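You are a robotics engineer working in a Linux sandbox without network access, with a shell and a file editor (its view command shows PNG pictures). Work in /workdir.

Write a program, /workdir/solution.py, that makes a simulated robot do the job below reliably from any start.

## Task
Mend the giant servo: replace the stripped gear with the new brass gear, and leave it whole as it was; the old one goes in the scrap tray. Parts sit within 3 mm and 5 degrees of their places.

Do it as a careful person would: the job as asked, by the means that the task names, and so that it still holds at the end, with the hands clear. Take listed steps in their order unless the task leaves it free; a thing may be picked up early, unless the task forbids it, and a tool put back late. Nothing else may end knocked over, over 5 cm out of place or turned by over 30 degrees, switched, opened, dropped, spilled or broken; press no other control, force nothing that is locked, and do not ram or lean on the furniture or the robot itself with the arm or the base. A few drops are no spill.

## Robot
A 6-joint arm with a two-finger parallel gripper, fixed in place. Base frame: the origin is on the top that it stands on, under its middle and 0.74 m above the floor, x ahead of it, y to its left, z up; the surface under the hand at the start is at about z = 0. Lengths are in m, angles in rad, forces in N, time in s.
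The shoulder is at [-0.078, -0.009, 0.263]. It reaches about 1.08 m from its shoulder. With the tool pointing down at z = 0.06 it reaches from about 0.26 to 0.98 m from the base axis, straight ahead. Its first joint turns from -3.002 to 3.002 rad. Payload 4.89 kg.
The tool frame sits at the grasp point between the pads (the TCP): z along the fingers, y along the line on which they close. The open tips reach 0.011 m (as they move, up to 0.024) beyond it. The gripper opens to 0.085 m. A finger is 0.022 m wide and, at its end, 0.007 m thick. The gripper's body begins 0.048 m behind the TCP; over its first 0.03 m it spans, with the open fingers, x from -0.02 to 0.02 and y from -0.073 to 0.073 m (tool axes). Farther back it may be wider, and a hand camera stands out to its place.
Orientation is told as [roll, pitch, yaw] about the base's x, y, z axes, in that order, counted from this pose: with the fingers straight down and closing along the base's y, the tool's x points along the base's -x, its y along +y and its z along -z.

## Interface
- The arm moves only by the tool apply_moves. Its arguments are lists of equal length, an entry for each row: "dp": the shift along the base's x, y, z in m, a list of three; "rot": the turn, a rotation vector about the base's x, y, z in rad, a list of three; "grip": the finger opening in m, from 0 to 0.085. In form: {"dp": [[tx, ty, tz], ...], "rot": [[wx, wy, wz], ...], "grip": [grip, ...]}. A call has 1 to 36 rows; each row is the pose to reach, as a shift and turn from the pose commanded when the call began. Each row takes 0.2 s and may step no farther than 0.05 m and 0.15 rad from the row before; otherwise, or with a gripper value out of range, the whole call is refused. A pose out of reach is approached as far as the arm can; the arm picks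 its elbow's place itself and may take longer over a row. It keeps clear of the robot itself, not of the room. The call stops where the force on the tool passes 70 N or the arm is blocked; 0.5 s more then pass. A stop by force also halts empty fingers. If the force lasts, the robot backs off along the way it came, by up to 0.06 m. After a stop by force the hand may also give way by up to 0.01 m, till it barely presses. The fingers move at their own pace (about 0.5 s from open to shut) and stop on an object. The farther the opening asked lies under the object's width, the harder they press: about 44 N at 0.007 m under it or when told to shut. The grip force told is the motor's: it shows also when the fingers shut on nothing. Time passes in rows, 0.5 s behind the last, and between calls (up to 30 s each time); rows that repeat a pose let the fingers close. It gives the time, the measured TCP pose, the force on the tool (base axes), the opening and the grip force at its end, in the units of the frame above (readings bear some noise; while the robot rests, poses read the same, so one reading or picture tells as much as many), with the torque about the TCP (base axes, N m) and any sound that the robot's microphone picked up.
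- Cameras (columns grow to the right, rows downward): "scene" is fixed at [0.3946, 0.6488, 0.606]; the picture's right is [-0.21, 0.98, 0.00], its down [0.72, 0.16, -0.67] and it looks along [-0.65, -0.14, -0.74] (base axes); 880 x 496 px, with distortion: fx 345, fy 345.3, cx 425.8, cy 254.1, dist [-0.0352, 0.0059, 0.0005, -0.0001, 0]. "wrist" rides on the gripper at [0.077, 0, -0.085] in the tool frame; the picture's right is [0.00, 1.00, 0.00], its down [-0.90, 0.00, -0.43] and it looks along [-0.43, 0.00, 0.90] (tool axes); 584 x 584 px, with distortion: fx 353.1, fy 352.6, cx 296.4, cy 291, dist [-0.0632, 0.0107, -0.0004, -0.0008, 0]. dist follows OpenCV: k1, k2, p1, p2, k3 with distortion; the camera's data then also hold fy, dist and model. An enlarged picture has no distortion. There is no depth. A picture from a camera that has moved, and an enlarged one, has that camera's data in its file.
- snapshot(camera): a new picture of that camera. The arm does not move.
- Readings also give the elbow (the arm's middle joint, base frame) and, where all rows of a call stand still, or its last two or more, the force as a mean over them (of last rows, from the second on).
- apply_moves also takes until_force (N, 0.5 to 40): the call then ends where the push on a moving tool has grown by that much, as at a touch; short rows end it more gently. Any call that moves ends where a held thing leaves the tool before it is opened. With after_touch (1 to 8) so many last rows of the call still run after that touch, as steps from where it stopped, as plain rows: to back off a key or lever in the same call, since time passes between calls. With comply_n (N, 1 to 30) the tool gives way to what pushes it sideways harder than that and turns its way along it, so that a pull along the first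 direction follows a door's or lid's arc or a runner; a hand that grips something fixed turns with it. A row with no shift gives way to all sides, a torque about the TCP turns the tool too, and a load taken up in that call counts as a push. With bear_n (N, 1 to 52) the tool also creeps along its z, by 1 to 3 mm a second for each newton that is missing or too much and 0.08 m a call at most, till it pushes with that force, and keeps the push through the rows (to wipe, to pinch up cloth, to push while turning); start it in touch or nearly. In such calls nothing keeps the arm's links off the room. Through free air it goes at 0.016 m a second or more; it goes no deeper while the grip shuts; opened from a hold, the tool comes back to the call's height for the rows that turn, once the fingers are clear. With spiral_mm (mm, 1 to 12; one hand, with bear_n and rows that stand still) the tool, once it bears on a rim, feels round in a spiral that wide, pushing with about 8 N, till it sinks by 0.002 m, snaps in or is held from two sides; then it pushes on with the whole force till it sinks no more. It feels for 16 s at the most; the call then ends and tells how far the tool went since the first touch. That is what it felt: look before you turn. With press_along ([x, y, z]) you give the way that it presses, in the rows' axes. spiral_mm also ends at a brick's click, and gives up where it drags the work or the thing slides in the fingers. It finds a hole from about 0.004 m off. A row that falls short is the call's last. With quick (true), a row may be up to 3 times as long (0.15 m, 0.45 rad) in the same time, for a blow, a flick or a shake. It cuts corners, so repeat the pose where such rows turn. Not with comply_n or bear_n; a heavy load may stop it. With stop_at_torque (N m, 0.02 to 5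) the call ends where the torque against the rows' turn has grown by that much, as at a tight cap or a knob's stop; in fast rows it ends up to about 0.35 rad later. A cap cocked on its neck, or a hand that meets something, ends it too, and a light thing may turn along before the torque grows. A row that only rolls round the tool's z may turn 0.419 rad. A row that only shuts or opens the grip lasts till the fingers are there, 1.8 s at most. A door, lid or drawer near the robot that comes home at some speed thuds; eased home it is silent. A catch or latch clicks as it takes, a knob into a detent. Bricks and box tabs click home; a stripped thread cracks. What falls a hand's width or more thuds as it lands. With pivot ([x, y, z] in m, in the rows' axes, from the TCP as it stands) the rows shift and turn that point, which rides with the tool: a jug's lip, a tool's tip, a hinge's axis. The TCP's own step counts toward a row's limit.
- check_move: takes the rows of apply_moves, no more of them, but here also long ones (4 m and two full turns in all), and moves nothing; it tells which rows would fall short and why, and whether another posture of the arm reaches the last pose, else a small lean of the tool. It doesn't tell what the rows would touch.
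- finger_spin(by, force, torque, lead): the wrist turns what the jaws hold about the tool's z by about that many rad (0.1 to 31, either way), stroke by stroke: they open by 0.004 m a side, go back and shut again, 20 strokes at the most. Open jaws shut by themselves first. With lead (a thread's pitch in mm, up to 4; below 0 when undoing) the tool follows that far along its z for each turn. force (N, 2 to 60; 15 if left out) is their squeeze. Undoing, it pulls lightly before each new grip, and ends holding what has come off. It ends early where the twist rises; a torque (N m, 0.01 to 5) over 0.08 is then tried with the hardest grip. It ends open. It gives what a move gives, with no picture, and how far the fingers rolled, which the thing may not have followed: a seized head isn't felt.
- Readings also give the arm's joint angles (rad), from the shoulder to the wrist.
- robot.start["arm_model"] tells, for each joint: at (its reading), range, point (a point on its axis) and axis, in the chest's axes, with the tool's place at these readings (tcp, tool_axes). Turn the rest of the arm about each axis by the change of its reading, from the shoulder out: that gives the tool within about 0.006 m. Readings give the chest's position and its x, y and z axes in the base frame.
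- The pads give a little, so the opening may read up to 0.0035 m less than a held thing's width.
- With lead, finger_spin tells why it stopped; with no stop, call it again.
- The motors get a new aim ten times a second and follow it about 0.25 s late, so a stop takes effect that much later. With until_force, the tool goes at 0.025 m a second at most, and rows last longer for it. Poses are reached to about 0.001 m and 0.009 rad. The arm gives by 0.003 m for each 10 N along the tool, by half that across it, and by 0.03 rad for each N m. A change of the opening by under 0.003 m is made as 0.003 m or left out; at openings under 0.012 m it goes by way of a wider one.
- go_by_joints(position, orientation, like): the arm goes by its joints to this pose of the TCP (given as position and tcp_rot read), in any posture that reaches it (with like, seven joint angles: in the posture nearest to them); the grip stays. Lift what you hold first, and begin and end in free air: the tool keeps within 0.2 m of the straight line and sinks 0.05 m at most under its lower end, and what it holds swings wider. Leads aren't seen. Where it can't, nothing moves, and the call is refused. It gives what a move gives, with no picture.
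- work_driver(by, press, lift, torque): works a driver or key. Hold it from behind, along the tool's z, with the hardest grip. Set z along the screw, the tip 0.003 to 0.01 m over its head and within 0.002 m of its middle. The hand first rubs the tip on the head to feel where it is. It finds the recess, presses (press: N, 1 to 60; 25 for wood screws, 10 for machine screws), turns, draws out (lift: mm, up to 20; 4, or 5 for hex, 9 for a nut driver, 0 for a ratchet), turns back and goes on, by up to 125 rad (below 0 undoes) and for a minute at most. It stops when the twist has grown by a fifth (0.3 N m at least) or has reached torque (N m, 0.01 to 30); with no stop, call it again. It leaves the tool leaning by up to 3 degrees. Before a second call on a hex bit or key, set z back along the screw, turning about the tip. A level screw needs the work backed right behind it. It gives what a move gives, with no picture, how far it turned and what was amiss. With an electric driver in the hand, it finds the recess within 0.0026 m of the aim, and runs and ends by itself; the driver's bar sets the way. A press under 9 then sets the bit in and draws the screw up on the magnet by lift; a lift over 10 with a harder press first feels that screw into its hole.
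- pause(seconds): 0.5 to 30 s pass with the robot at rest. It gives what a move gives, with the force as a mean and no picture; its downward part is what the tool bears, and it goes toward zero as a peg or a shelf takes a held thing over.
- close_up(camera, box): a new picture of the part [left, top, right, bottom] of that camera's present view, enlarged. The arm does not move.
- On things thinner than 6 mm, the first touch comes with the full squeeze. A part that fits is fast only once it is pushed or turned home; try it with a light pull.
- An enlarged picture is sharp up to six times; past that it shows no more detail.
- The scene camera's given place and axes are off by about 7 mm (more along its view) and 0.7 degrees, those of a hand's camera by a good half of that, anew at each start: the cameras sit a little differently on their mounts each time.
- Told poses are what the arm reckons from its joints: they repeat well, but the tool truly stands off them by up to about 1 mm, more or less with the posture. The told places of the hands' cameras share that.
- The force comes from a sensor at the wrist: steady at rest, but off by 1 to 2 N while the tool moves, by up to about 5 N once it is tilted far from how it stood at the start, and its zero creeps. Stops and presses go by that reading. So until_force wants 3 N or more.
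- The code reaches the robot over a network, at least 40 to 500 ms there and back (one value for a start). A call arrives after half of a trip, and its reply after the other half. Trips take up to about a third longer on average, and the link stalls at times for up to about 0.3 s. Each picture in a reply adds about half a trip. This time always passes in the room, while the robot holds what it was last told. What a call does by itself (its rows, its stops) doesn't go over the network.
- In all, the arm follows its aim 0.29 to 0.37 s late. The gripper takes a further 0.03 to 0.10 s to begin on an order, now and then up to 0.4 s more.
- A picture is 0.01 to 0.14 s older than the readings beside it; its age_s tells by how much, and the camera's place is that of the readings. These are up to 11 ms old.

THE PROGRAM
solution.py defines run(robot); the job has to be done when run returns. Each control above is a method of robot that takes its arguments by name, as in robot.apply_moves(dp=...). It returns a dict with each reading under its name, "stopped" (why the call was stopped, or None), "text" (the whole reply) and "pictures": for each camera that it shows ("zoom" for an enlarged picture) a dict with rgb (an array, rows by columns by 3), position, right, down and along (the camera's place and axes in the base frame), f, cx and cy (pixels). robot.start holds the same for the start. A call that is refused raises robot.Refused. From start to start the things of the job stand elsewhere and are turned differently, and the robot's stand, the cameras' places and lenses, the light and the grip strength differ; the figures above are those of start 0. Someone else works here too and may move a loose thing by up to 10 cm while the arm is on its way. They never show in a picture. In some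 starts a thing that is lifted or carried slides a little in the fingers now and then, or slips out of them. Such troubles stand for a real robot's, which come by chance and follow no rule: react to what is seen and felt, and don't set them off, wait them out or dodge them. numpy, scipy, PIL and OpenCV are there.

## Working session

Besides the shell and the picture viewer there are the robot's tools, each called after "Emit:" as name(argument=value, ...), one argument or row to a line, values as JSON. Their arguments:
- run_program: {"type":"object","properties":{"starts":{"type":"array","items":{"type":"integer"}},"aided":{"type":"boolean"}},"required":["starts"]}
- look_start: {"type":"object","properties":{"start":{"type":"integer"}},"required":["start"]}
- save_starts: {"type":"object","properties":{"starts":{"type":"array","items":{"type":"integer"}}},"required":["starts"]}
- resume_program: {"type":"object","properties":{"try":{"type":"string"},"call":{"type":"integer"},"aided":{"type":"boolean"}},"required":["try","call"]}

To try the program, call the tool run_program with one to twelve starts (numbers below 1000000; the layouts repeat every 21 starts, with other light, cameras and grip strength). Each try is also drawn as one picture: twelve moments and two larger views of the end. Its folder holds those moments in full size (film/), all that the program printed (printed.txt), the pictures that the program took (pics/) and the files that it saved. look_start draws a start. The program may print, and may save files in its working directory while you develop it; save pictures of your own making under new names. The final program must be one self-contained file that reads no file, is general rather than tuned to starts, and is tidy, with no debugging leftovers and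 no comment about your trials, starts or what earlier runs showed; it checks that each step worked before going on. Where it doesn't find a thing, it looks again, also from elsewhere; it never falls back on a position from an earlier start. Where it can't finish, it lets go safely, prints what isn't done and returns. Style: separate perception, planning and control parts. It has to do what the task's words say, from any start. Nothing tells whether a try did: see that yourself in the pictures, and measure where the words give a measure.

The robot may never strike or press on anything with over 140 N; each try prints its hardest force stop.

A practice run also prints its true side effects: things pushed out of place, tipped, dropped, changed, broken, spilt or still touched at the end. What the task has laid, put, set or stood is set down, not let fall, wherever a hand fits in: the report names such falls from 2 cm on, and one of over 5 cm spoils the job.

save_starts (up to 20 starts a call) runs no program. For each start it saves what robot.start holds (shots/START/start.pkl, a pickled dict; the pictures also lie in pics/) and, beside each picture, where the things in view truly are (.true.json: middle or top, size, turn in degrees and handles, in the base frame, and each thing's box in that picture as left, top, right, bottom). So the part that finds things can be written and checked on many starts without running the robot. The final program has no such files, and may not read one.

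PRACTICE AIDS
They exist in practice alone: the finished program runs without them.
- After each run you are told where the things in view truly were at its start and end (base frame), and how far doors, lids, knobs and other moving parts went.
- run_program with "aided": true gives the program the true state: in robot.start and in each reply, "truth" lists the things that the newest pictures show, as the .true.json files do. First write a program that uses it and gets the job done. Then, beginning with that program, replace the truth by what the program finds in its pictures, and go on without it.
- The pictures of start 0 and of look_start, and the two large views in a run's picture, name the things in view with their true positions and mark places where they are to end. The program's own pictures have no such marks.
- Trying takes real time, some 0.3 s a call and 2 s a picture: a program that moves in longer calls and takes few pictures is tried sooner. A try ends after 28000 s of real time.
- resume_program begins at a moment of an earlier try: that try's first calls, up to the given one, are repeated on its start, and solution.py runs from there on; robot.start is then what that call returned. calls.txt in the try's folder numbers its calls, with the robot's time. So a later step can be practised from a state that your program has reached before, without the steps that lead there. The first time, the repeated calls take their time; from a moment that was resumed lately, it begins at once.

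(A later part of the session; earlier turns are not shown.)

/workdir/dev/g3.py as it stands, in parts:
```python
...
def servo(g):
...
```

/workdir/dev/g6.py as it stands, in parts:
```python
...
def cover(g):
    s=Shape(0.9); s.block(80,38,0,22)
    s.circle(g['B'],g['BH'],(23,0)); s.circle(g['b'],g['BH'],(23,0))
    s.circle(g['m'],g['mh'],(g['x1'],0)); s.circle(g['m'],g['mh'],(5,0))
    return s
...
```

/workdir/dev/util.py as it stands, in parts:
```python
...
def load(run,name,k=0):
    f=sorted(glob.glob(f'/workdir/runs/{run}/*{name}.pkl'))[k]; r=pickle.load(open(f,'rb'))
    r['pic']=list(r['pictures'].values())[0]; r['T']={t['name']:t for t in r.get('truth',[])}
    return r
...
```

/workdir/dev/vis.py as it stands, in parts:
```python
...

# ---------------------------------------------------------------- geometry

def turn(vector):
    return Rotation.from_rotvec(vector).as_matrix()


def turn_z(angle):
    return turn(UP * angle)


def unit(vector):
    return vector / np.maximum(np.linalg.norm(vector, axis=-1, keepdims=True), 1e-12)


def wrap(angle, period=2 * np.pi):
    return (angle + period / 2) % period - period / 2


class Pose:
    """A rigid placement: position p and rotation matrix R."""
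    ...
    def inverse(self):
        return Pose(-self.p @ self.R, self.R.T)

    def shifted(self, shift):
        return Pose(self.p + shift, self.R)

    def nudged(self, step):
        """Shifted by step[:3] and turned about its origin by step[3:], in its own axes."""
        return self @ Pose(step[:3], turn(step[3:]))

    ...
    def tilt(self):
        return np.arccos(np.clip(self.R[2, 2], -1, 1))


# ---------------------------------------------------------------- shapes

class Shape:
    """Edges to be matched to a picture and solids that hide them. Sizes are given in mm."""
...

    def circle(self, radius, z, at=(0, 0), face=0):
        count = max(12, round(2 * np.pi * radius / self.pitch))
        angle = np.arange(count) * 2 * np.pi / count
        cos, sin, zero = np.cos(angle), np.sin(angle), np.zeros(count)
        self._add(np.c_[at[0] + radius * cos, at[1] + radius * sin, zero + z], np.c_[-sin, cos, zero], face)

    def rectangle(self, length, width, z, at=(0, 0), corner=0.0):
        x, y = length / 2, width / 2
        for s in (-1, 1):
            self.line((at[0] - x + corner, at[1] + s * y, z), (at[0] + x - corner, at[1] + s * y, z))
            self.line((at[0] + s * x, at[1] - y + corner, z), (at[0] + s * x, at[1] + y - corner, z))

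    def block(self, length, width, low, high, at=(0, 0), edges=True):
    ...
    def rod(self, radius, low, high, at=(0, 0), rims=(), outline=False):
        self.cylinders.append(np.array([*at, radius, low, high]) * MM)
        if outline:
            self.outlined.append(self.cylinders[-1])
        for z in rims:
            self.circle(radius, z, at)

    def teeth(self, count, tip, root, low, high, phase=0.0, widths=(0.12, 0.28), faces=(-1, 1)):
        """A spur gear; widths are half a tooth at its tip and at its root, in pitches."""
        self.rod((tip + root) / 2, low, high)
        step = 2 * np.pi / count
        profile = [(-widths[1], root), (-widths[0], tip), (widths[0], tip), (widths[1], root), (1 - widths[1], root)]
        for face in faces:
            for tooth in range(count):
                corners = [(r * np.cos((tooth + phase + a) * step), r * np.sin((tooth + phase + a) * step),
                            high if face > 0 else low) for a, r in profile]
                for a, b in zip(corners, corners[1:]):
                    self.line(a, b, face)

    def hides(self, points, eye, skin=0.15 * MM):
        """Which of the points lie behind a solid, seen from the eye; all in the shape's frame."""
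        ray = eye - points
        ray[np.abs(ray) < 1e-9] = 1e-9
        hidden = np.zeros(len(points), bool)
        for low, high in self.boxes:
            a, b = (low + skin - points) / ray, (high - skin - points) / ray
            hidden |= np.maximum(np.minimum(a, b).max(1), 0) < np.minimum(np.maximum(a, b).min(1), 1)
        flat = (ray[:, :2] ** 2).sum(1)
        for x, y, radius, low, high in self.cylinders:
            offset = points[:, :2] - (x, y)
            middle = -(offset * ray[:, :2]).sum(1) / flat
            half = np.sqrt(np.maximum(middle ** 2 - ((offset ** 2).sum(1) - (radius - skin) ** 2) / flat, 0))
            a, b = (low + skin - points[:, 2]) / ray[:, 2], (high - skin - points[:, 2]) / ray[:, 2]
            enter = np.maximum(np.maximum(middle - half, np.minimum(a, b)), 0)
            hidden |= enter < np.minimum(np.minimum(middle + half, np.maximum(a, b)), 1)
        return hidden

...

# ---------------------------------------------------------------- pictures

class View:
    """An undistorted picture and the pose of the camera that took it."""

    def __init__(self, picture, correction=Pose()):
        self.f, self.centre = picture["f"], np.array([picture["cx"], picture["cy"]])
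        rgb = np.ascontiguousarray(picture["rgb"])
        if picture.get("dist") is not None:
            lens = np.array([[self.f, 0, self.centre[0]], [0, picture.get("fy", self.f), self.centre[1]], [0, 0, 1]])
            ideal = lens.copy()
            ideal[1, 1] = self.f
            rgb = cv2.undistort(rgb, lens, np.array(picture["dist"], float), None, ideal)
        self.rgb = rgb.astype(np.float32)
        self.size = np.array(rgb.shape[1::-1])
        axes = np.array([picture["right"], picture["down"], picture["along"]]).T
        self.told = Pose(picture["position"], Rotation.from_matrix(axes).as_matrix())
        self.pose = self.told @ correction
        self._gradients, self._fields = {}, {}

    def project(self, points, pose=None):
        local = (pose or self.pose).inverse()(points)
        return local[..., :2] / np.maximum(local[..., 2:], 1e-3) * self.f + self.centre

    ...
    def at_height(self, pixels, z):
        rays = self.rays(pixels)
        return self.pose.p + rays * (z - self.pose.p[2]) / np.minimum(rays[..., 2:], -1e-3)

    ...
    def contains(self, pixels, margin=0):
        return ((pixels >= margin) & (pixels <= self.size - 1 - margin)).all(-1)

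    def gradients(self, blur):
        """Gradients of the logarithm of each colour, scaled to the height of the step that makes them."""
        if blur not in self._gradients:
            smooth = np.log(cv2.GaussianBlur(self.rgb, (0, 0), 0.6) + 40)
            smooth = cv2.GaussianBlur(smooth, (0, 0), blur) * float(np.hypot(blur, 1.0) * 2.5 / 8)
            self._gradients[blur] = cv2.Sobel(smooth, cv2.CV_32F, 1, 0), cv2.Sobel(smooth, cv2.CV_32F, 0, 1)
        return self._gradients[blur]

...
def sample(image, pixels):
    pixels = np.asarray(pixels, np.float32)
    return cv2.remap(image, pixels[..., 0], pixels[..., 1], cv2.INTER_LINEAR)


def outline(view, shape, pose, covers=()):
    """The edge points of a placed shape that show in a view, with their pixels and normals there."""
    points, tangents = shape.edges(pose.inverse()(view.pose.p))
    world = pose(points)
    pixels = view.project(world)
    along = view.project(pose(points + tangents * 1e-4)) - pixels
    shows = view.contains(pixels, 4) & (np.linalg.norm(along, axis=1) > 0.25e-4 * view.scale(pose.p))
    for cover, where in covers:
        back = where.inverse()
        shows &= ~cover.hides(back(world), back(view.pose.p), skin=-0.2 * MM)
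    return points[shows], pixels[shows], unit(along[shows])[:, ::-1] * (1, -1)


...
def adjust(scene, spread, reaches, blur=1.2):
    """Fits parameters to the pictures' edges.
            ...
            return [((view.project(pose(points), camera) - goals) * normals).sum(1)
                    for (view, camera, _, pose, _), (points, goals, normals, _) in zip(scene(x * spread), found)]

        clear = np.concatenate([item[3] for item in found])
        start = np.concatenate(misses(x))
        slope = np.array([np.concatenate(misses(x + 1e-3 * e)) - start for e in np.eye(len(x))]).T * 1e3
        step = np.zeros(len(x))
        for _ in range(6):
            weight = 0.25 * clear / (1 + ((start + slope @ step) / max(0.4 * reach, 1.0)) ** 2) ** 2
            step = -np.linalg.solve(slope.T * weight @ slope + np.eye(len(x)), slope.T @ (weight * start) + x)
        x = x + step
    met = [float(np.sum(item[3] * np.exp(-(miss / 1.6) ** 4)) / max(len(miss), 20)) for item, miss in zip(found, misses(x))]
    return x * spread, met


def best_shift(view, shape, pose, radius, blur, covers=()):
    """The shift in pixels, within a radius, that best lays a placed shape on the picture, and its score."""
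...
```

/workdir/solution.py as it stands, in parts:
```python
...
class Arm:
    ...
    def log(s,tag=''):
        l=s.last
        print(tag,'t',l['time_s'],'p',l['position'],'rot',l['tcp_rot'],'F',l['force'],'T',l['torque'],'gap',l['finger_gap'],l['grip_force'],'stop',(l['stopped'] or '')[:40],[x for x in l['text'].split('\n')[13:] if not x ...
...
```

View /workdir/pics/a.png

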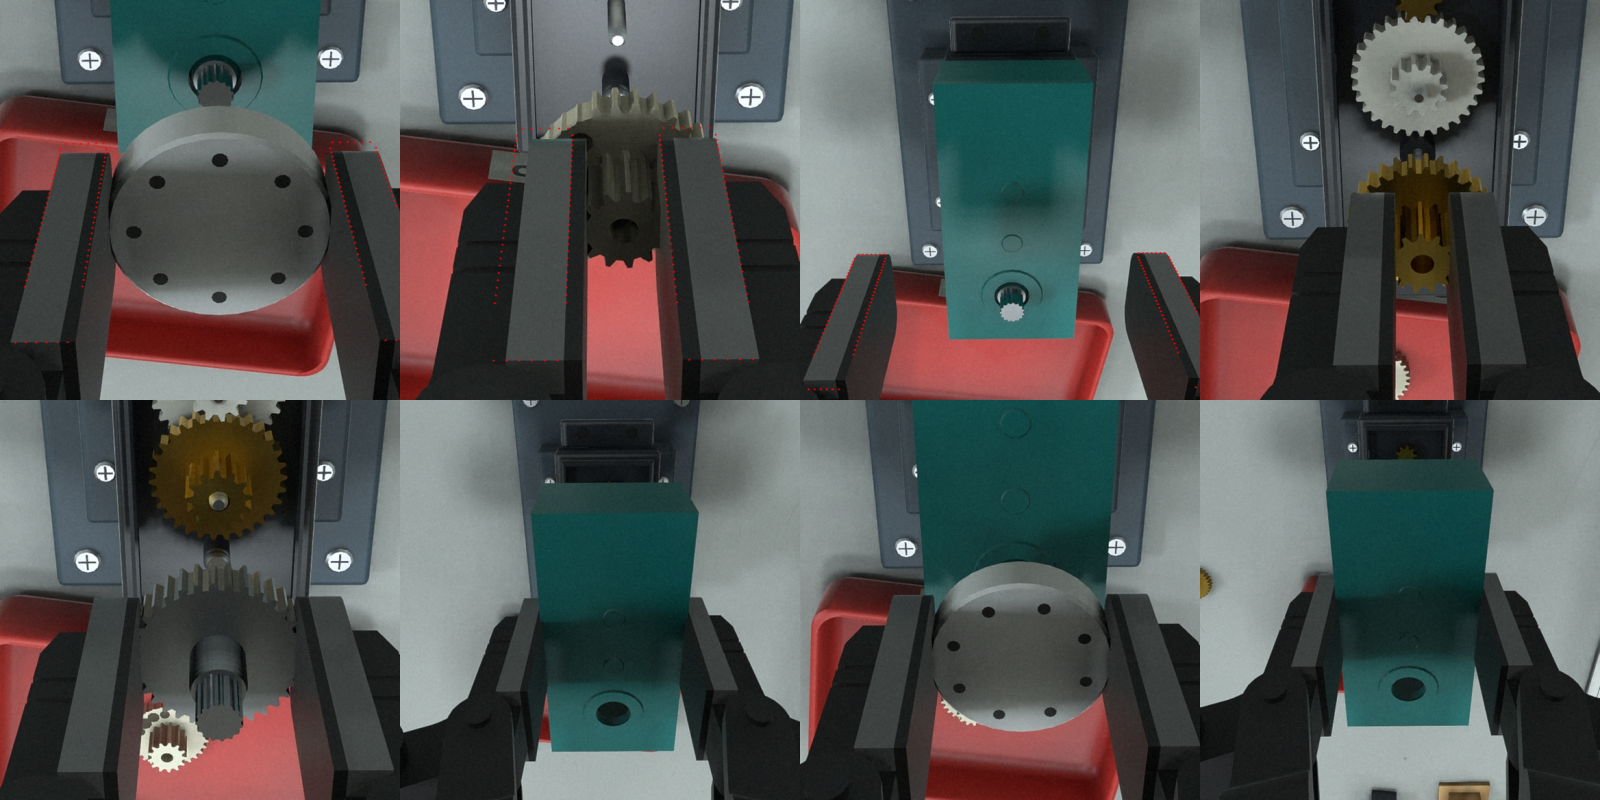

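View /workdir/runs/008_start6/film.png

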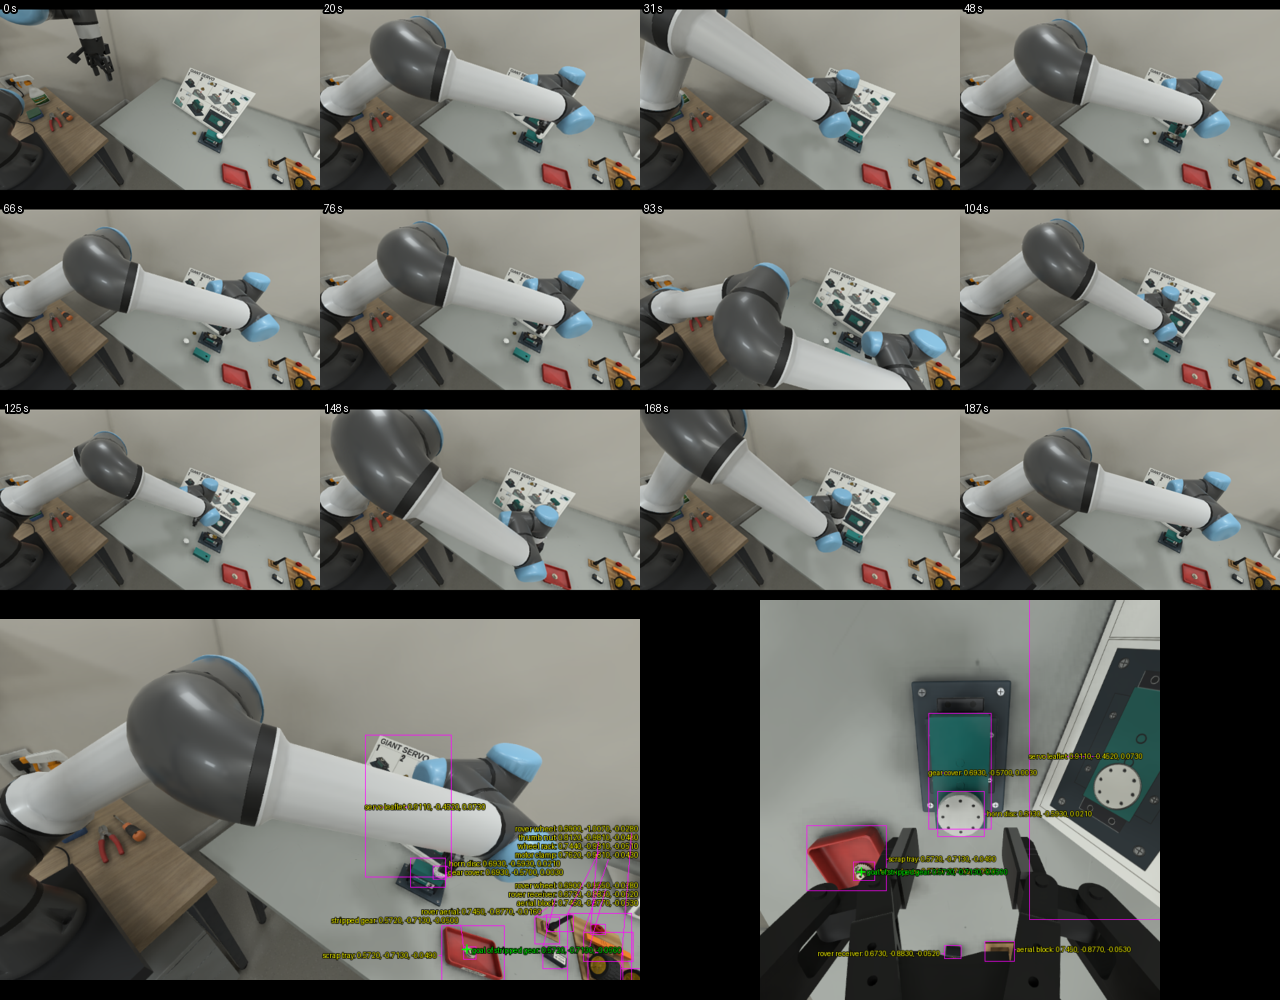

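```bash
cd /workdir/dev; mkdir -p src; python3 - <<'EOF'
s=open('vis.py').read()
geo=s[s.index('# ---------------------------------------------------------------- geometry'):s.index('# ---------------------------------------------------------------- shapes')]
shp=s[s.index('# ---------------------------------------------------------------- shapes'):s.index('# ---------------------------------------------------------------- pictures')]
pic=s[s.index('# ---------------------------------------------------------------- pictures'):]
head='''"""Mends the giant servo: swaps the stripped gear for the brass one and puts the old one in the scrap tray.

Models      the shapes of the servo, its parts, the tray and the hand
Perception  fits those shapes to the edges in the pictures and maps the free table
Planning    picks grips, parking spots and ways that the arm reaches and that touch nothing
Control     moves the arm and works the cameras
Job         takes the servo apart, swaps the gear and puts it together, checking each step
"""
from dataclasses import dataclass

import cv2
import numpy as np
from scipy.optimize import least_squares
from scipy.spatial.transform import Rotation

MM = 0.001
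DEG = np.pi / 180
UP = np.array([0.0, 0.0, 1.0])


'''
open('src/1_geo.py','w').write(head+geo.replace('# ---------------------------------------------------------------- geometry','# ======================================================================= Geometry').rstrip()+'\n')
shp=shp.replace('# ---------------------------------------------------------------- shapes','# ======================================================================= Models')
shp=shp.replace('''def teeth(self, count, tip, root, low, high, phase=0.0, widths=(0.12, 0.28), faces=(-1, 1)):
        """A spur gear; widths are half a tooth at its tip and at its root, in pitches."""
''','''def teeth(self, count, tip, root, low, high, faces):
        """A spur gear, with the outline of its upper (1) and lower (-1) face."""
''').replace("[(-widths[1], root), (-widths[0], tip), (widths[0], tip), (widths[1], root), (1 - widths[1], root)]","[(0.0, root), (0.16, tip), (0.44, tip), (0.6, root), (1.0, root)]").replace("tooth + phase + a","tooth + a")
shp=shp.replace('''    def hides(self''','''    def distance(self, points):
        """How far each point, in the shape's frame, lies outside the solids."""
        gaps = [np.abs(points - (low + high) / 2) - (high - low) / 2 for low, high in self.boxes]
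        gaps += [np.c_[np.linalg.norm(points[:, :2] - (x, y), axis=1) - radius,
                       np.abs(points[:, 2] - (low + high) / 2) - (high - low) / 2]
                 for x, y, radius, low, high in self.cylinders]
        return np.min([np.linalg.norm(np.maximum(g, 0), axis=1) + np.minimum(g.max(1), 0) for g in gaps], 0)

    def skins(self, spacing):
        """For each solid, points on its surface about so far apart."""
        def steps(low, high):
            return np.linspace(low, high, int((high - low) / spacing) + 2)

        for low, high in self.boxes:
            grid = np.stack(np.meshgrid(*map(steps, low, high)), -1).reshape(-1, 3)
            yield grid[((grid == low) | (grid == high)).any(1)]
        for x, y, radius, low, high in self.cylinders:
            angle, z = (a.ravel() for a in np.meshgrid(np.arange(16) * np.pi / 8, steps(low, high)))
            yield np.c_[x + radius * np.cos(angle), y + radius * np.sin(angle), z]

    def hides(self''')
open('src/2_shape.py','w').write(shp.rstrip()+'\n')
pic=pic.replace('# ---------------------------------------------------------------- pictures','# ======================================================================= Perception')
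pic=pic.replace("def __init__(self, picture, correction=Pose()):","def __init__(self, picture):").replace("self.pose = self.told @ correction","self.pose = self.told\n        self.tool = None\n        self.covers = []")
pic=pic.replace("for cover, where in covers:","for cover, where in [*view.covers, *covers]:").replace("skin=-0.2 * MM","skin=-0.4 * MM")
pic=pic.replace("weight = 0.25 * clear","weight = clear")
open('src/4_view.py','w').write(pic.rstrip()+'\n')
EOF
cat > src/3_models.py <<'EOF'
def case_shape():
    """The servo's case on its plate. The origin is on the table, x points toward the output shaft."""
    shape = Shape(1.2)
    shape.block(122, 82, 0, 8.5, edges=False)
    shape.block(64, 60, 8, 24.5, edges=False)
    shape.block(80, 38, 8, 52, edges=False)
    shape.block(99, 34, 40, 44, edges=False)
    shape.block(76, 34, 50, 54.5, edges=False)
    shape.rod(11.6, 52, 56, (-11, 0))
    shape.rod(5, 56, 61, (-11, 0))
    shape.rod(1.5, 52, 65, (-11, 0))
    shape.rod(1.5, 52, 70, (5, 0))
    shape.rod(2.2, 52, 60, (23, 0))
    shape.rectangle(122.1, 82.7, 9.0, corner=3)
    for x in (-1, 1):
        for y in (-1, 1):
            shape.circle(3.12, 9.75, (52.9 * x, 33 * y), count=32)
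            shape.circle(2.16, 25.55, (20 * x, 24.6 * y), count=24)
    return shape


def add_cover(shape, z=0.0):
    shape.block(80, 38, z, z + 22)
    shape.circle(8.45, z + 22.55, (23, 0), face=1)
    shape.circle(5.0, z + 22.55, (23, 0), face=1)
    return shape


def add_horn(shape, x=0.0, z=0.0):
    shape.rod(16, z + 3.6, z + 10.5, (x, 0), rims=(z + 3.6, z + 10.5), outline=True)
    shape.rod(15.4, z + 10, z + 11.1, (x, 0))
    shape.rod(6, z, z + 3.6, (x, 0), rims=(z,))
    for angle in np.arange(8) * np.pi / 4:
        shape.circle(0.95, z + 11.1, (x + 12 * np.cos(angle), 12 * np.sin(angle)), face=1)
    return shape


def gear_shape(toothed):
    shape = Shape(0.9 if toothed else 0.6)
    if toothed:
        shape.teeth(30, 12.17, 10.98, 0, 4, faces=(-1, 1))
        shape.teeth(13, 5.67, 4.48, 4, 12.5, faces=(1,))
    else:
        shape.rod(11.6, 0, 4, rims=(0, 4), outline=True)
        shape.rod(5.1, 4, 12.5, rims=(12.5,), outline=True)
    shape.circle(1.8, 12.5, face=1, count=24)
    shape.circle(1.8, 0, face=-1, count=24)
    return shape


def output_shape(toothed):
    shape = Shape(0.9 if toothed else 0.6)
    if toothed:
        shape.teeth(34, 13.66, 12.46, 10.4, 15.4, faces=(-1, 1))
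        shape.teeth(15, 3.33, 3.0, 23.2, 29.45, faces=(1,))
    else:
        shape.rod(13.1, 10.4, 15.4, rims=(10.4, 15.4), outline=True)
        shape.rod(3.2, 23.2, 29.45, rims=(29.45,), outline=True)
    shape.rod(4.08, 15.4, 23.2, rims=(23.2,), outline=True)
    shape.rod(5.5, 0, 10.4, rims=(0,), outline=True)
    return shape


def tray_shape():
    shape = Shape(3.0)
    shape.block(110, 80, 0, 4, edges=False)
    for side in (-1, 1):
        shape.block(5, 80, 0, 22, (side * 52.5, 0), edges=False)
        shape.block(110, 5, 0, 22, (0, side * 37.5), edges=False)
    shape.rectangle(110, 80, 21, corner=9)
    return shape


def tip_reach(gap):
    """How far the fingertips lie beyond the TCP at an opening; they swing on links."""
    return np.sqrt(0.0572 ** 2 - (gap / 2 - 0.0055) ** 2) - 0.0329


def hand_shape(gap):
    """The gripper, its camera and the wrist in the tool frame."""
    shape, half, tip = Shape(), gap / 2 / MM, tip_reach(gap) / MM
    for side in (-1, 1):
        shape.block(22, 7.5, tip - 38, tip, (0, side * (half + 3.75)), edges=False)
        shape.block(27, 14, tip - 40, tip - 18, (0, side * (half + 14)), edges=False)
        shape.block(39, 30, -50, tip - 40, (0, side * (half + 14)), edges=False)
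    shape.block(40, 2 * max(half + 31, 58), -78, -48, edges=False)
    return shape


def wrist_shape():
    shape = Shape()
    shape.rod(45, -170, -78)
    shape.block(40, 40, -125, -78, (84, 0), edges=False)
    shape.block(30, 40, -150, -105, (-55, 0), edges=False)
    shape.rod(62, -300, -170)
    return shape


@dataclass(eq=False)
class Part:
    """A loose part. Its origin is in the middle of its foot and z is its axis; lengths are in m."""
    name: str
    shape: Shape
    plain: Shape         # the shape without teeth, for a first rough match
    radius: float
    height: float
    period: float        # the smallest turn after which it fits as before
    seat: Pose           # its place in the servo
    engages: float       # how far it comes up before it is free of the servo
    width: float         # the opening at which the fingers hold it
    band: tuple          # between which heights they hold it
    tips: float          # the height that the fingertips go down to
    snaps: bool = False
    colour: str = ""

    @property
    def round(self):
        return self.period < np.pi


def gear(name, colour):
    return Part(name, gear_shape(True), gear_shape(False), 0.0122, 0.0125, 12 * DEG, Pose((0.005, 0, 0.0564)),
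                0.014, 0.0097, (0.004, 0.0125), 0.0055, colour=colour)


CASE = case_shape()
WHOLE_SERVO = add_horn(add_cover(case_shape(), 52), 23, 75.05)
TRAY = tray_shape()
WRIST = wrist_shape()
HORN = Part("horn disc", add_horn(Shape(0.8)), add_horn(Shape(0.8)), 0.016, 0.0111, 45 * DEG,
            Pose((0.023, 0, 0.07505)), 0.007, 0.032, (0.0036, 0.0105), 0.002, snaps=True)
COVER = Part("gear cover", add_cover(Shape(1.0)), add_cover(Shape(1.5)), 0.0443, 0.0226, 360 * DEG,
             Pose((0, 0, 0.052)), 0.030, 0.0378, (0.0, 0.022), 0.006, snaps=True, colour="teal")
OUTPUT_GEAR = Part("output gear", output_shape(True), output_shape(False), 0.0137, 0.0295, 360 / 34 * DEG,
                   Pose((0.023, 0, 0.052)), 0.009, 0.0254, (0.0104, 0.0154), 0.0075)
OLD_GEAR = gear("stripped gear", "")
NEW_GEAR = gear("brass gear", "brass")
EOF
python3 - <<'EOF'
p='/workdir/dev/src/2_shape.py'; s=open(p).read()
s=s.replace("def circle(self, radius, z, at=(0, 0), face=0):\n        count = max(12, round(2 * np.pi * radius / self.pitch))","def circle(self, radius, z, at=(0, 0), face=0, count=12):\n        count = max(count, round(2 * np.pi * radius / self.pitch))")
open(p,'w').write(s)
EOF
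cat > src/5_detect.py <<'EOF'
def match(view, shape, guesses, radius, blur, covers=()):
    """Slides each guess sideways to where it fits best; (score, pose) pairs, the best first."""
    matches = []
    for pose in guesses:
        scale = view.scale(pose.p)
        shift, score = best_shift(view, shape, pose, radius * scale, max(1, round(blur * scale)), covers)
        anchor = pose(shape.points.mean(0))
        matches.append((score, pose.shifted(view.at_height(view.project(anchor) + shift, anchor[2]) - anchor)))
    return sorted(matches, key=lambda item: -item[0])


def refine(views, shape, pose, spread, reach, covers=(), axes=np.eye(3)):
    """Fits a pose to the edges within reach. spread is for shifts along and turns about the given axes."""
    def moved(x):
        return Pose(pose.p + axes @ x[:3], turn(axes @ x[3:]) @ pose.R)

    pixels = reach * views[0].scale(pose.p)
    x, met = adjust(lambda x: [(view, view.pose, shape, moved(x), covers) for view in views], spread,
                    [max(2.0, pixels * share) for share in (1, 0.8, 0.6, 0.45, 0.3, 0.2, 0.2)])
    return float(np.mean(met)), moved(x)


def spins(part, pose):
    """The turns about its axis that a part has to be tried in to meet its teeth, holes or corners."""
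    angles = np.arange(-4, 5) if not part.round else np.arange(0, 45 if part.snaps else 360, 2.6)
    return [pose @ Pose(R=turn_z(angle * DEG)) for angle in angles]


def find_part(view, part, guesses, radius, spread, covers=(), axes=np.eye(3), keep=2):
    """The share of its edges met and the pose of a part that lies within a radius of one of the guesses."""
    coarse = 0.5 * MM if part.round else 1.2 * MM
    results = []
    for _, pose in match(view, part.plain, guesses, radius, coarse, covers)[:keep]:
        pose = match(view, part.plain, [pose], 3 * MM, coarse, covers)[0][1]
        pose = match(view, part.shape, spins(part, pose), 1.6 * MM, 0.35 * coarse, covers)[0][1]
        met, pose = refine([view], part.shape, pose, spread, 2 * coarse, covers, axes)
        results.append((met, pose))
    return max(results, key=lambda item: item[0])


def colour_mask(rgb, colour):
    r, g, b = np.moveaxis(cv2.GaussianBlur(rgb, (0, 0), 0.8) + 8, -1, 0)
    if colour == "teal":
        return (g > 1.35 * r) & (b > 1.15 * r) & (g > 0.9 * b) & (b > 0.7 * g) & (g > 35)
    if colour == "red":
        return (r > 1.45 * g) & (r > 1.45 * b) & (g < 1.35 * b) & (r > 50)
    return (g > 1.35 * b) & (r > 1.35 * b) & (r > 0.95 * g) & (r < 1.6 * g) & (g > 40)


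def blobs(mask, smallest):
    """(area, middle) of the mask's blobs in pixels, the largest first."""
    _, _, stats, middles = cv2.connectedComponentsWithStats(mask.astype(np.uint8))
    found = [(area, middle) for area, middle in zip(stats[1:, cv2.CC_STAT_AREA], middles[1:]) if area >= smallest]
    return sorted(found, key=lambda item: -item[0])


def silhouette(view, bodies, margin=0):
    """The pixels that the bodies cover."""
    mask = np.zeros(view.size[::-1], np.uint8)
    for shape, pose in bodies:
        for skin in shape.skins(1.0):
            corners = np.clip(view.project(pose(skin)), -1e4, 1e4)
            cv2.fillConvexPoly(mask, cv2.convexHull(np.rint(corners).astype(np.int32)), 1)
    return cv2.dilate(mask, disc(margin)) > 0


def disc(radius):
    return cv2.getStructuringElement(cv2.MORPH_ELLIPSE, (2 * int(radius) + 1,) * 2)


def find_servo(view, pixel):
    """The match score and the rough pose of a whole servo whose cover shows at a pixel."""
    guesses = [Pose(view.at_height(pixel, z + 0.07) - 0.07 * UP, turn_z(yaw * DEG))
               for z in (-0.09, -0.06, -0.03, 0.0, 0.03) for yaw in range(0, 360, 9)]
    score, pose = match(view, WHOLE_SERVO, guesses, 0.035, 1.8 * MM)[0]
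    met, pose = refine([view], WHOLE_SERVO, pose, (0.02, 0.02, 0.02, 1e-4, 1e-4, 0.1), 5 * MM)
    return met, pose


def true_camera(view, mount, lean):
    """The camera's pose, given its error on the mount and the error of the tool's tilt."""
    camera = view.told @ mount
    return Pose(view.tool.p + lean @ (camera.p - view.tool.p), lean @ camera.R)


def calibrate(views, servo):
    """Finds the camera's error on its mount, the error of the tool's tilt and the servo's pose, all at once."""
    spread = np.array([0.004, 0.004, 0.007, 0.008, 0.008, 0.008, 0.004, 0.004, 0.01, 0.01, 0.02, 0.03])

    def unpack(x):
        return Pose().nudged(x[:6]), turn((x[6], x[7], 0)), Pose(servo.p + x[8:11], turn_z(x[11]) @ servo.R)

    def scene(x):
        mount, lean, pose = unpack(x)
        return [(view, true_camera(view, mount, lean), WHOLE_SERVO, pose, ()) for view in views]

    marks, seen = WHOLE_SERVO.points[::25], []
    for view in views:
        guesses = [servo.shifted(unit(view.pose.p - servo.p) * depth) for depth in (-0.012, 0, 0.012)]
        pose = match(view, WHOLE_SERVO, guesses, 0.025, 1.0 * MM)[0][1]
        pose = refine([view], WHOLE_SERVO, pose, (0.01, 0.01, 0.01, 0.01, 0.01, 0.05), 3 * MM)[1]
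        seen.append(view.project(pose(marks)))

    def misses(x):
        return np.concatenate([x] + [(view.project(pose(marks), camera) - pixels).ravel() for
                                     (view, camera, _, pose, _), pixels in zip(scene(x * spread), seen)])

    rough = least_squares(misses, np.zeros(len(spread)), loss="soft_l1").x * spread
    x, met = adjust(lambda x: scene(rough + x), spread, (6, 4, 3, 2, 2, 2))
    return (*unpack(rough + x), min(met))


def find_tray(view, table, covers=()):
    """The share of its edges met and the pose of the red tray, or None where nothing like it shows."""
    results = []
    for area, middle in blobs(colour_mask(view.rgb, "red"), 100)[:4]:
        spot = view.at_height(middle, table + 0.012)
        if not 0.002 < area / view.scale(spot) ** 2 < 0.016:
            continue
        guesses = [Pose((*spot[:2], table), turn_z(yaw * DEG)) for yaw in range(0, 180, 5)]
        pose = match(view, TRAY, guesses, 0.04, 2 * MM, covers)[0][1]
        results.append(refine([view], TRAY, pose, (0.01, 0.01, 1e-4, 1e-4, 1e-4, 0.1), 3 * MM, covers))
    return max(results, key=lambda item: item[0], default=(0.0, None))


class TableMap:
    """What is bare table around the servo, and how high the unknown things on it may be."""
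    CELL, HALF = 0.002, 200
    STEEPEST, TALLEST = 2.2, 0.28

    def __init__(self, servo):
        self.origin = servo.p - (self.CELL * self.HALF, self.CELL * self.HALF, 0)
        steps = np.arange(2 * self.HALF + 1) * self.CELL
        self.points = self.origin + np.stack(np.meshgrid(steps, steps, [0.0]), -1)[:, :, 0]
        self.near = np.linalg.norm(self.points - servo.p, axis=-1) < 0.13
        self.bare = np.zeros(self.near.shape, bool)
        self.explained = np.zeros(self.near.shape, bool)
        self.heights = np.zeros(self.near.shape, np.float32)

    def update(self, view, known):
        """Reads a wide view. Bare table is smooth, of one tint, and joined to what lies round the servo."""
        pixels = view.project(self.points)
        gx, gy = view.gradients(1)
        rough = sample(np.sqrt((gx ** 2 + gy ** 2).mean(2)), pixels)
        colour = sample(np.log(cv2.GaussianBlur(view.rgb, (0, 0), 1.2) + 20), pixels)
        seen = view.contains(pixels, 3) & (sample(silhouette(view, view.covers, 8).astype(np.uint8), pixels) == 0)
        explained = seen & (sample(silhouette(view, known, 5).astype(np.uint8), pixels) > 0)
        open_table = seen & ~explained
        usual = open_table & self.near if (open_table & self.near).sum() > 1000 else open_table
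        colour -= np.median(colour[usual], 0)
        shade = colour.mean(2)
        tint = np.linalg.norm(colour - shade[..., None], axis=2)
        bare = open_table & (rough < max(0.05, 3.5 * np.median(rough[usual]))) & (tint < 0.09) & (np.abs(shade) < 0.6)
        _, labels, stats, _ = cv2.connectedComponentsWithStats((~bare).astype(np.uint8))
        bare |= (stats[:, cv2.CC_STAT_AREA] < 30)[labels]
        bare = cv2.morphologyEx(bare.astype(np.uint8), cv2.MORPH_OPEN, disc(2))
        _, labels = cv2.connectedComponents(bare | explained)
        bare = (bare > 0) & (labels == np.bincount(labels[usual & (bare > 0)], minlength=1).argmax())
        self.bare = np.where(seen, bare, self.bare)
        self.explained = np.where(seen, explained, self.explained)
        self._estimate_heights()

    def explain(self, view, body):
        self.explained |= sample(silhouette(view, [body], 5).astype(np.uint8), view.project(self.points)) > 0
        self._estimate_heights()

    def _estimate_heights(self):
        unknown = cv2.morphologyEx((~self.bare & ~self.explained).astype(np.uint8), cv2.MORPH_OPEN, disc(2))
        depth = cv2.distanceTransform(unknown, cv2.DIST_L2, 5) * self.CELL
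        self.unknown = unknown > 0
        self.heights = np.minimum(0.012 * unknown + self.STEEPEST * depth, self.TALLEST).astype(np.float32)

    def cells(self, points):
        index = np.clip(np.rint((points[..., :2] - self.origin[:2]) / self.CELL).astype(int), 0, 2 * self.HALF)
        return index[..., 1], index[..., 0]

    def things(self):
        """(area, middle) of the unknown things that stand alone."""
        return [(area * self.CELL ** 2, self.origin + (*middle * self.CELL, 0)) for area, middle in blobs(self.unknown, 30)]
EOF
cat > build.sh <<'EOF'
#!/bin/bash
# build.sh [harness]
cd /workdir/dev
python3 - "$@" <<'PY'
import glob,sys
s='\n\n'.join(open(f).read() for f in sorted(glob.glob('src/*.py')))
open('sol.py','w').write(s)
if len(sys.argv)>1:
    if sys.argv[1]!='clean': s+='\n\n'+''.join(open(f).read() for f in sys.argv[1:])
    open('../solution.py','w').write(s)
PY
EOF
chmod +x build.sh; ./build.sh
cat > t1.py <<'EOF'
from util import *
import sol as V, time
from sol import *
runs=['008_start5','008_start1','008_start2','008_start6','008_start9','008_start13']
def mk(run,name,cal=None,k=0):
    r=load(run,name,k); v=View(r['pic']); v.r=r
    v.tool=Pose(r['arm']['position'],Rotation.from_euler('xyz',r['arm']['tcp_rot']).as_matrix()@np.diag([-1.,1,-1]))
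    if cal: v.pose=true_camera(v,cal[0],cal[1]); v.tool=Pose(v.tool.p,cal[1]@v.tool.R)
    v.covers=[(hand_shape(r['arm']['finger_gap']),v.tool)]
    return v
if __name__=='__main__':
  CAL={}; ims=[]
  for run in runs:
    t0=time.time(); v=mk(run,'overz'); t=v.r['T']['gear cover']
    res=[find_servo(v,m) for a,m in blobs(colour_mask(v.rgb,'teal'),30)[:3]]
    met,P=max(res,key=lambda a:a[0]); t1=time.time()
    print(run,[round(r[0],2) for r in res],(P.p-t['centre']+[0,0,0.063])*1e3,round(P.yaw/DEG-t['yaw'],1),round(t1-t0,1))
    cal=calibrate([mk(run,n) for n in ['cal0','cal1','cal2','cal3']],P); CAL[run]=cal; P=cal[2]
    print('   ',cal[0].p*1e3,(P.p-t['centre']+[0,0,0.063])*1e3,round(cal[3],2),round(time.time()-t1,1))
    v=mk(run,'01_over',cal); met,T=find_tray(v,P.p[2],[(WHOLE_SERVO,P)]); t=v.r['T']['scrap tray']
    print('    tray',round(met,2),(T.p-t.get('centre',t.get('top')))*1e3,wrap(T.yaw/DEG-t['yaw'],180))
    M=TableMap(P); M.update(v,[(WHOLE_SERVO,P),(TRAY,T)])
    o=sample(v.rgb,v.project(M.points))[:,:,::-1].astype(np.uint8).copy(); o[M.unknown]=o[M.unknown]*0.6+(0,0,100); o[M.explained]=o[M.explained]*0.6+(100,0,0); ims.append(o)
    print('    ',[(round(a*1e4,1),P.inverse()(m)[:2].round(3).tolist()) for a,m in M.things()[:5]])
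  pickle.dump(CAL,open('cal2.pkl','wb')); grid(ims,3)
EOF
python3 t1.py | sed 's/np.float64//g'
```

```text
008_start5 [0.88, 0.19, 0.26] [-5.237  1.797  8.977] 0.3 2.9
    [-2.922 -2.541  7.489] [-1.263 -0.069  0.358] 0.79 0.6
    tray 0.97 [ -0.673   1.324 -10.642] -0.33491745516039373
     [((3223.4), [-0.106, 0.112]), ((261.2), [0.333, -0.286]), ((157.3), [0.35, 0.038]), ((11.3), [0.073, -0.133]), ((1.5), [-0.073, 0.011])]
008_start1 [0.83, 0.19, 0.83] [-0.657 -1.034 12.738] -0.2 2.8
    [-0.105  0.803  9.273] [ 1.456  0.298 -0.231] 0.81 0.5
    tray 0.87 [  2.287   0.36  -11.231] -0.37744852251694283
     [((3688.8), [-0.068, 0.033]), ((156.1), [0.35, 0.039]), ((7.0), [-0.013, 0.059]), ((3.8), [-0.072, 0.003])]
008_start2 [0.83, 0.21] [ 0.026 -6.199  3.007] -0.3 2.0
    [ 0.048 -1.876 -4.163] [-0.443 -0.593  0.849] 0.85 0.6
    tray 0.96 [ -0.033  -0.488 -10.151] 0.17152446917259567
     [((3643.9), [-0.054, 0.031]), ((157.0), [0.349, 0.04]), ((10.8), [0.083, 0.085]), ((5.8), [0.092, -0.052]), ((2.6), [-0.073, 0.012])]
008_start6 [0.2, 0.83, 0.24] [ 1.546 -3.455 -5.962] 0.5 2.7
    [ 3.585  0.387 -6.406] [ 0.911 -0.086 -1.544] 0.83 0.5
    tray 0.97 [  3.6     5.813 -12.544] -0.10145719579458046
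     [((3161.5), [-0.116, 0.12]), ((313.1), [0.315, -0.296]), ((157.0), [0.349, 0.038]), ((13.6), [-0.094, 0.007]), ((3.9), [0.17, -0.298])]
008_start9 [0.84, 0.34] [-2.555  1.358  9.501] 0.3 1.9
    [ 1.144 -3.751  7.534] [-0.062  1.573 -2.019] 0.83 0.6
    tray 0.97 [  0.607  10.164 -13.019] 0.4662875954711012
     [((3599.6), [-0.074, 0.032]), ((155.2), [0.35, 0.038]), ((10.6), [0.138, -0.088]), ((1.3), [-0.072, 0.013])]
008_start13 [0.87, 0.51, 0.87] [ 0.439 -3.736 -5.725] -0.5 2.9
    [ 2.372  7.174 -7.103] [-0.647 -0.776  0.577] 0.79 0.6
    tray 0.98 [ -1.776   0.183 -10.423] -0.2508975839386096
     [((2531.4), [-0.196, 0.089]), ((385.0), [0.308, 0.278]), ((357.4), [0.304, -0.295]), ((160.8), [0.349, 0.039]), ((11.6), [0.142, 0.102])]
```

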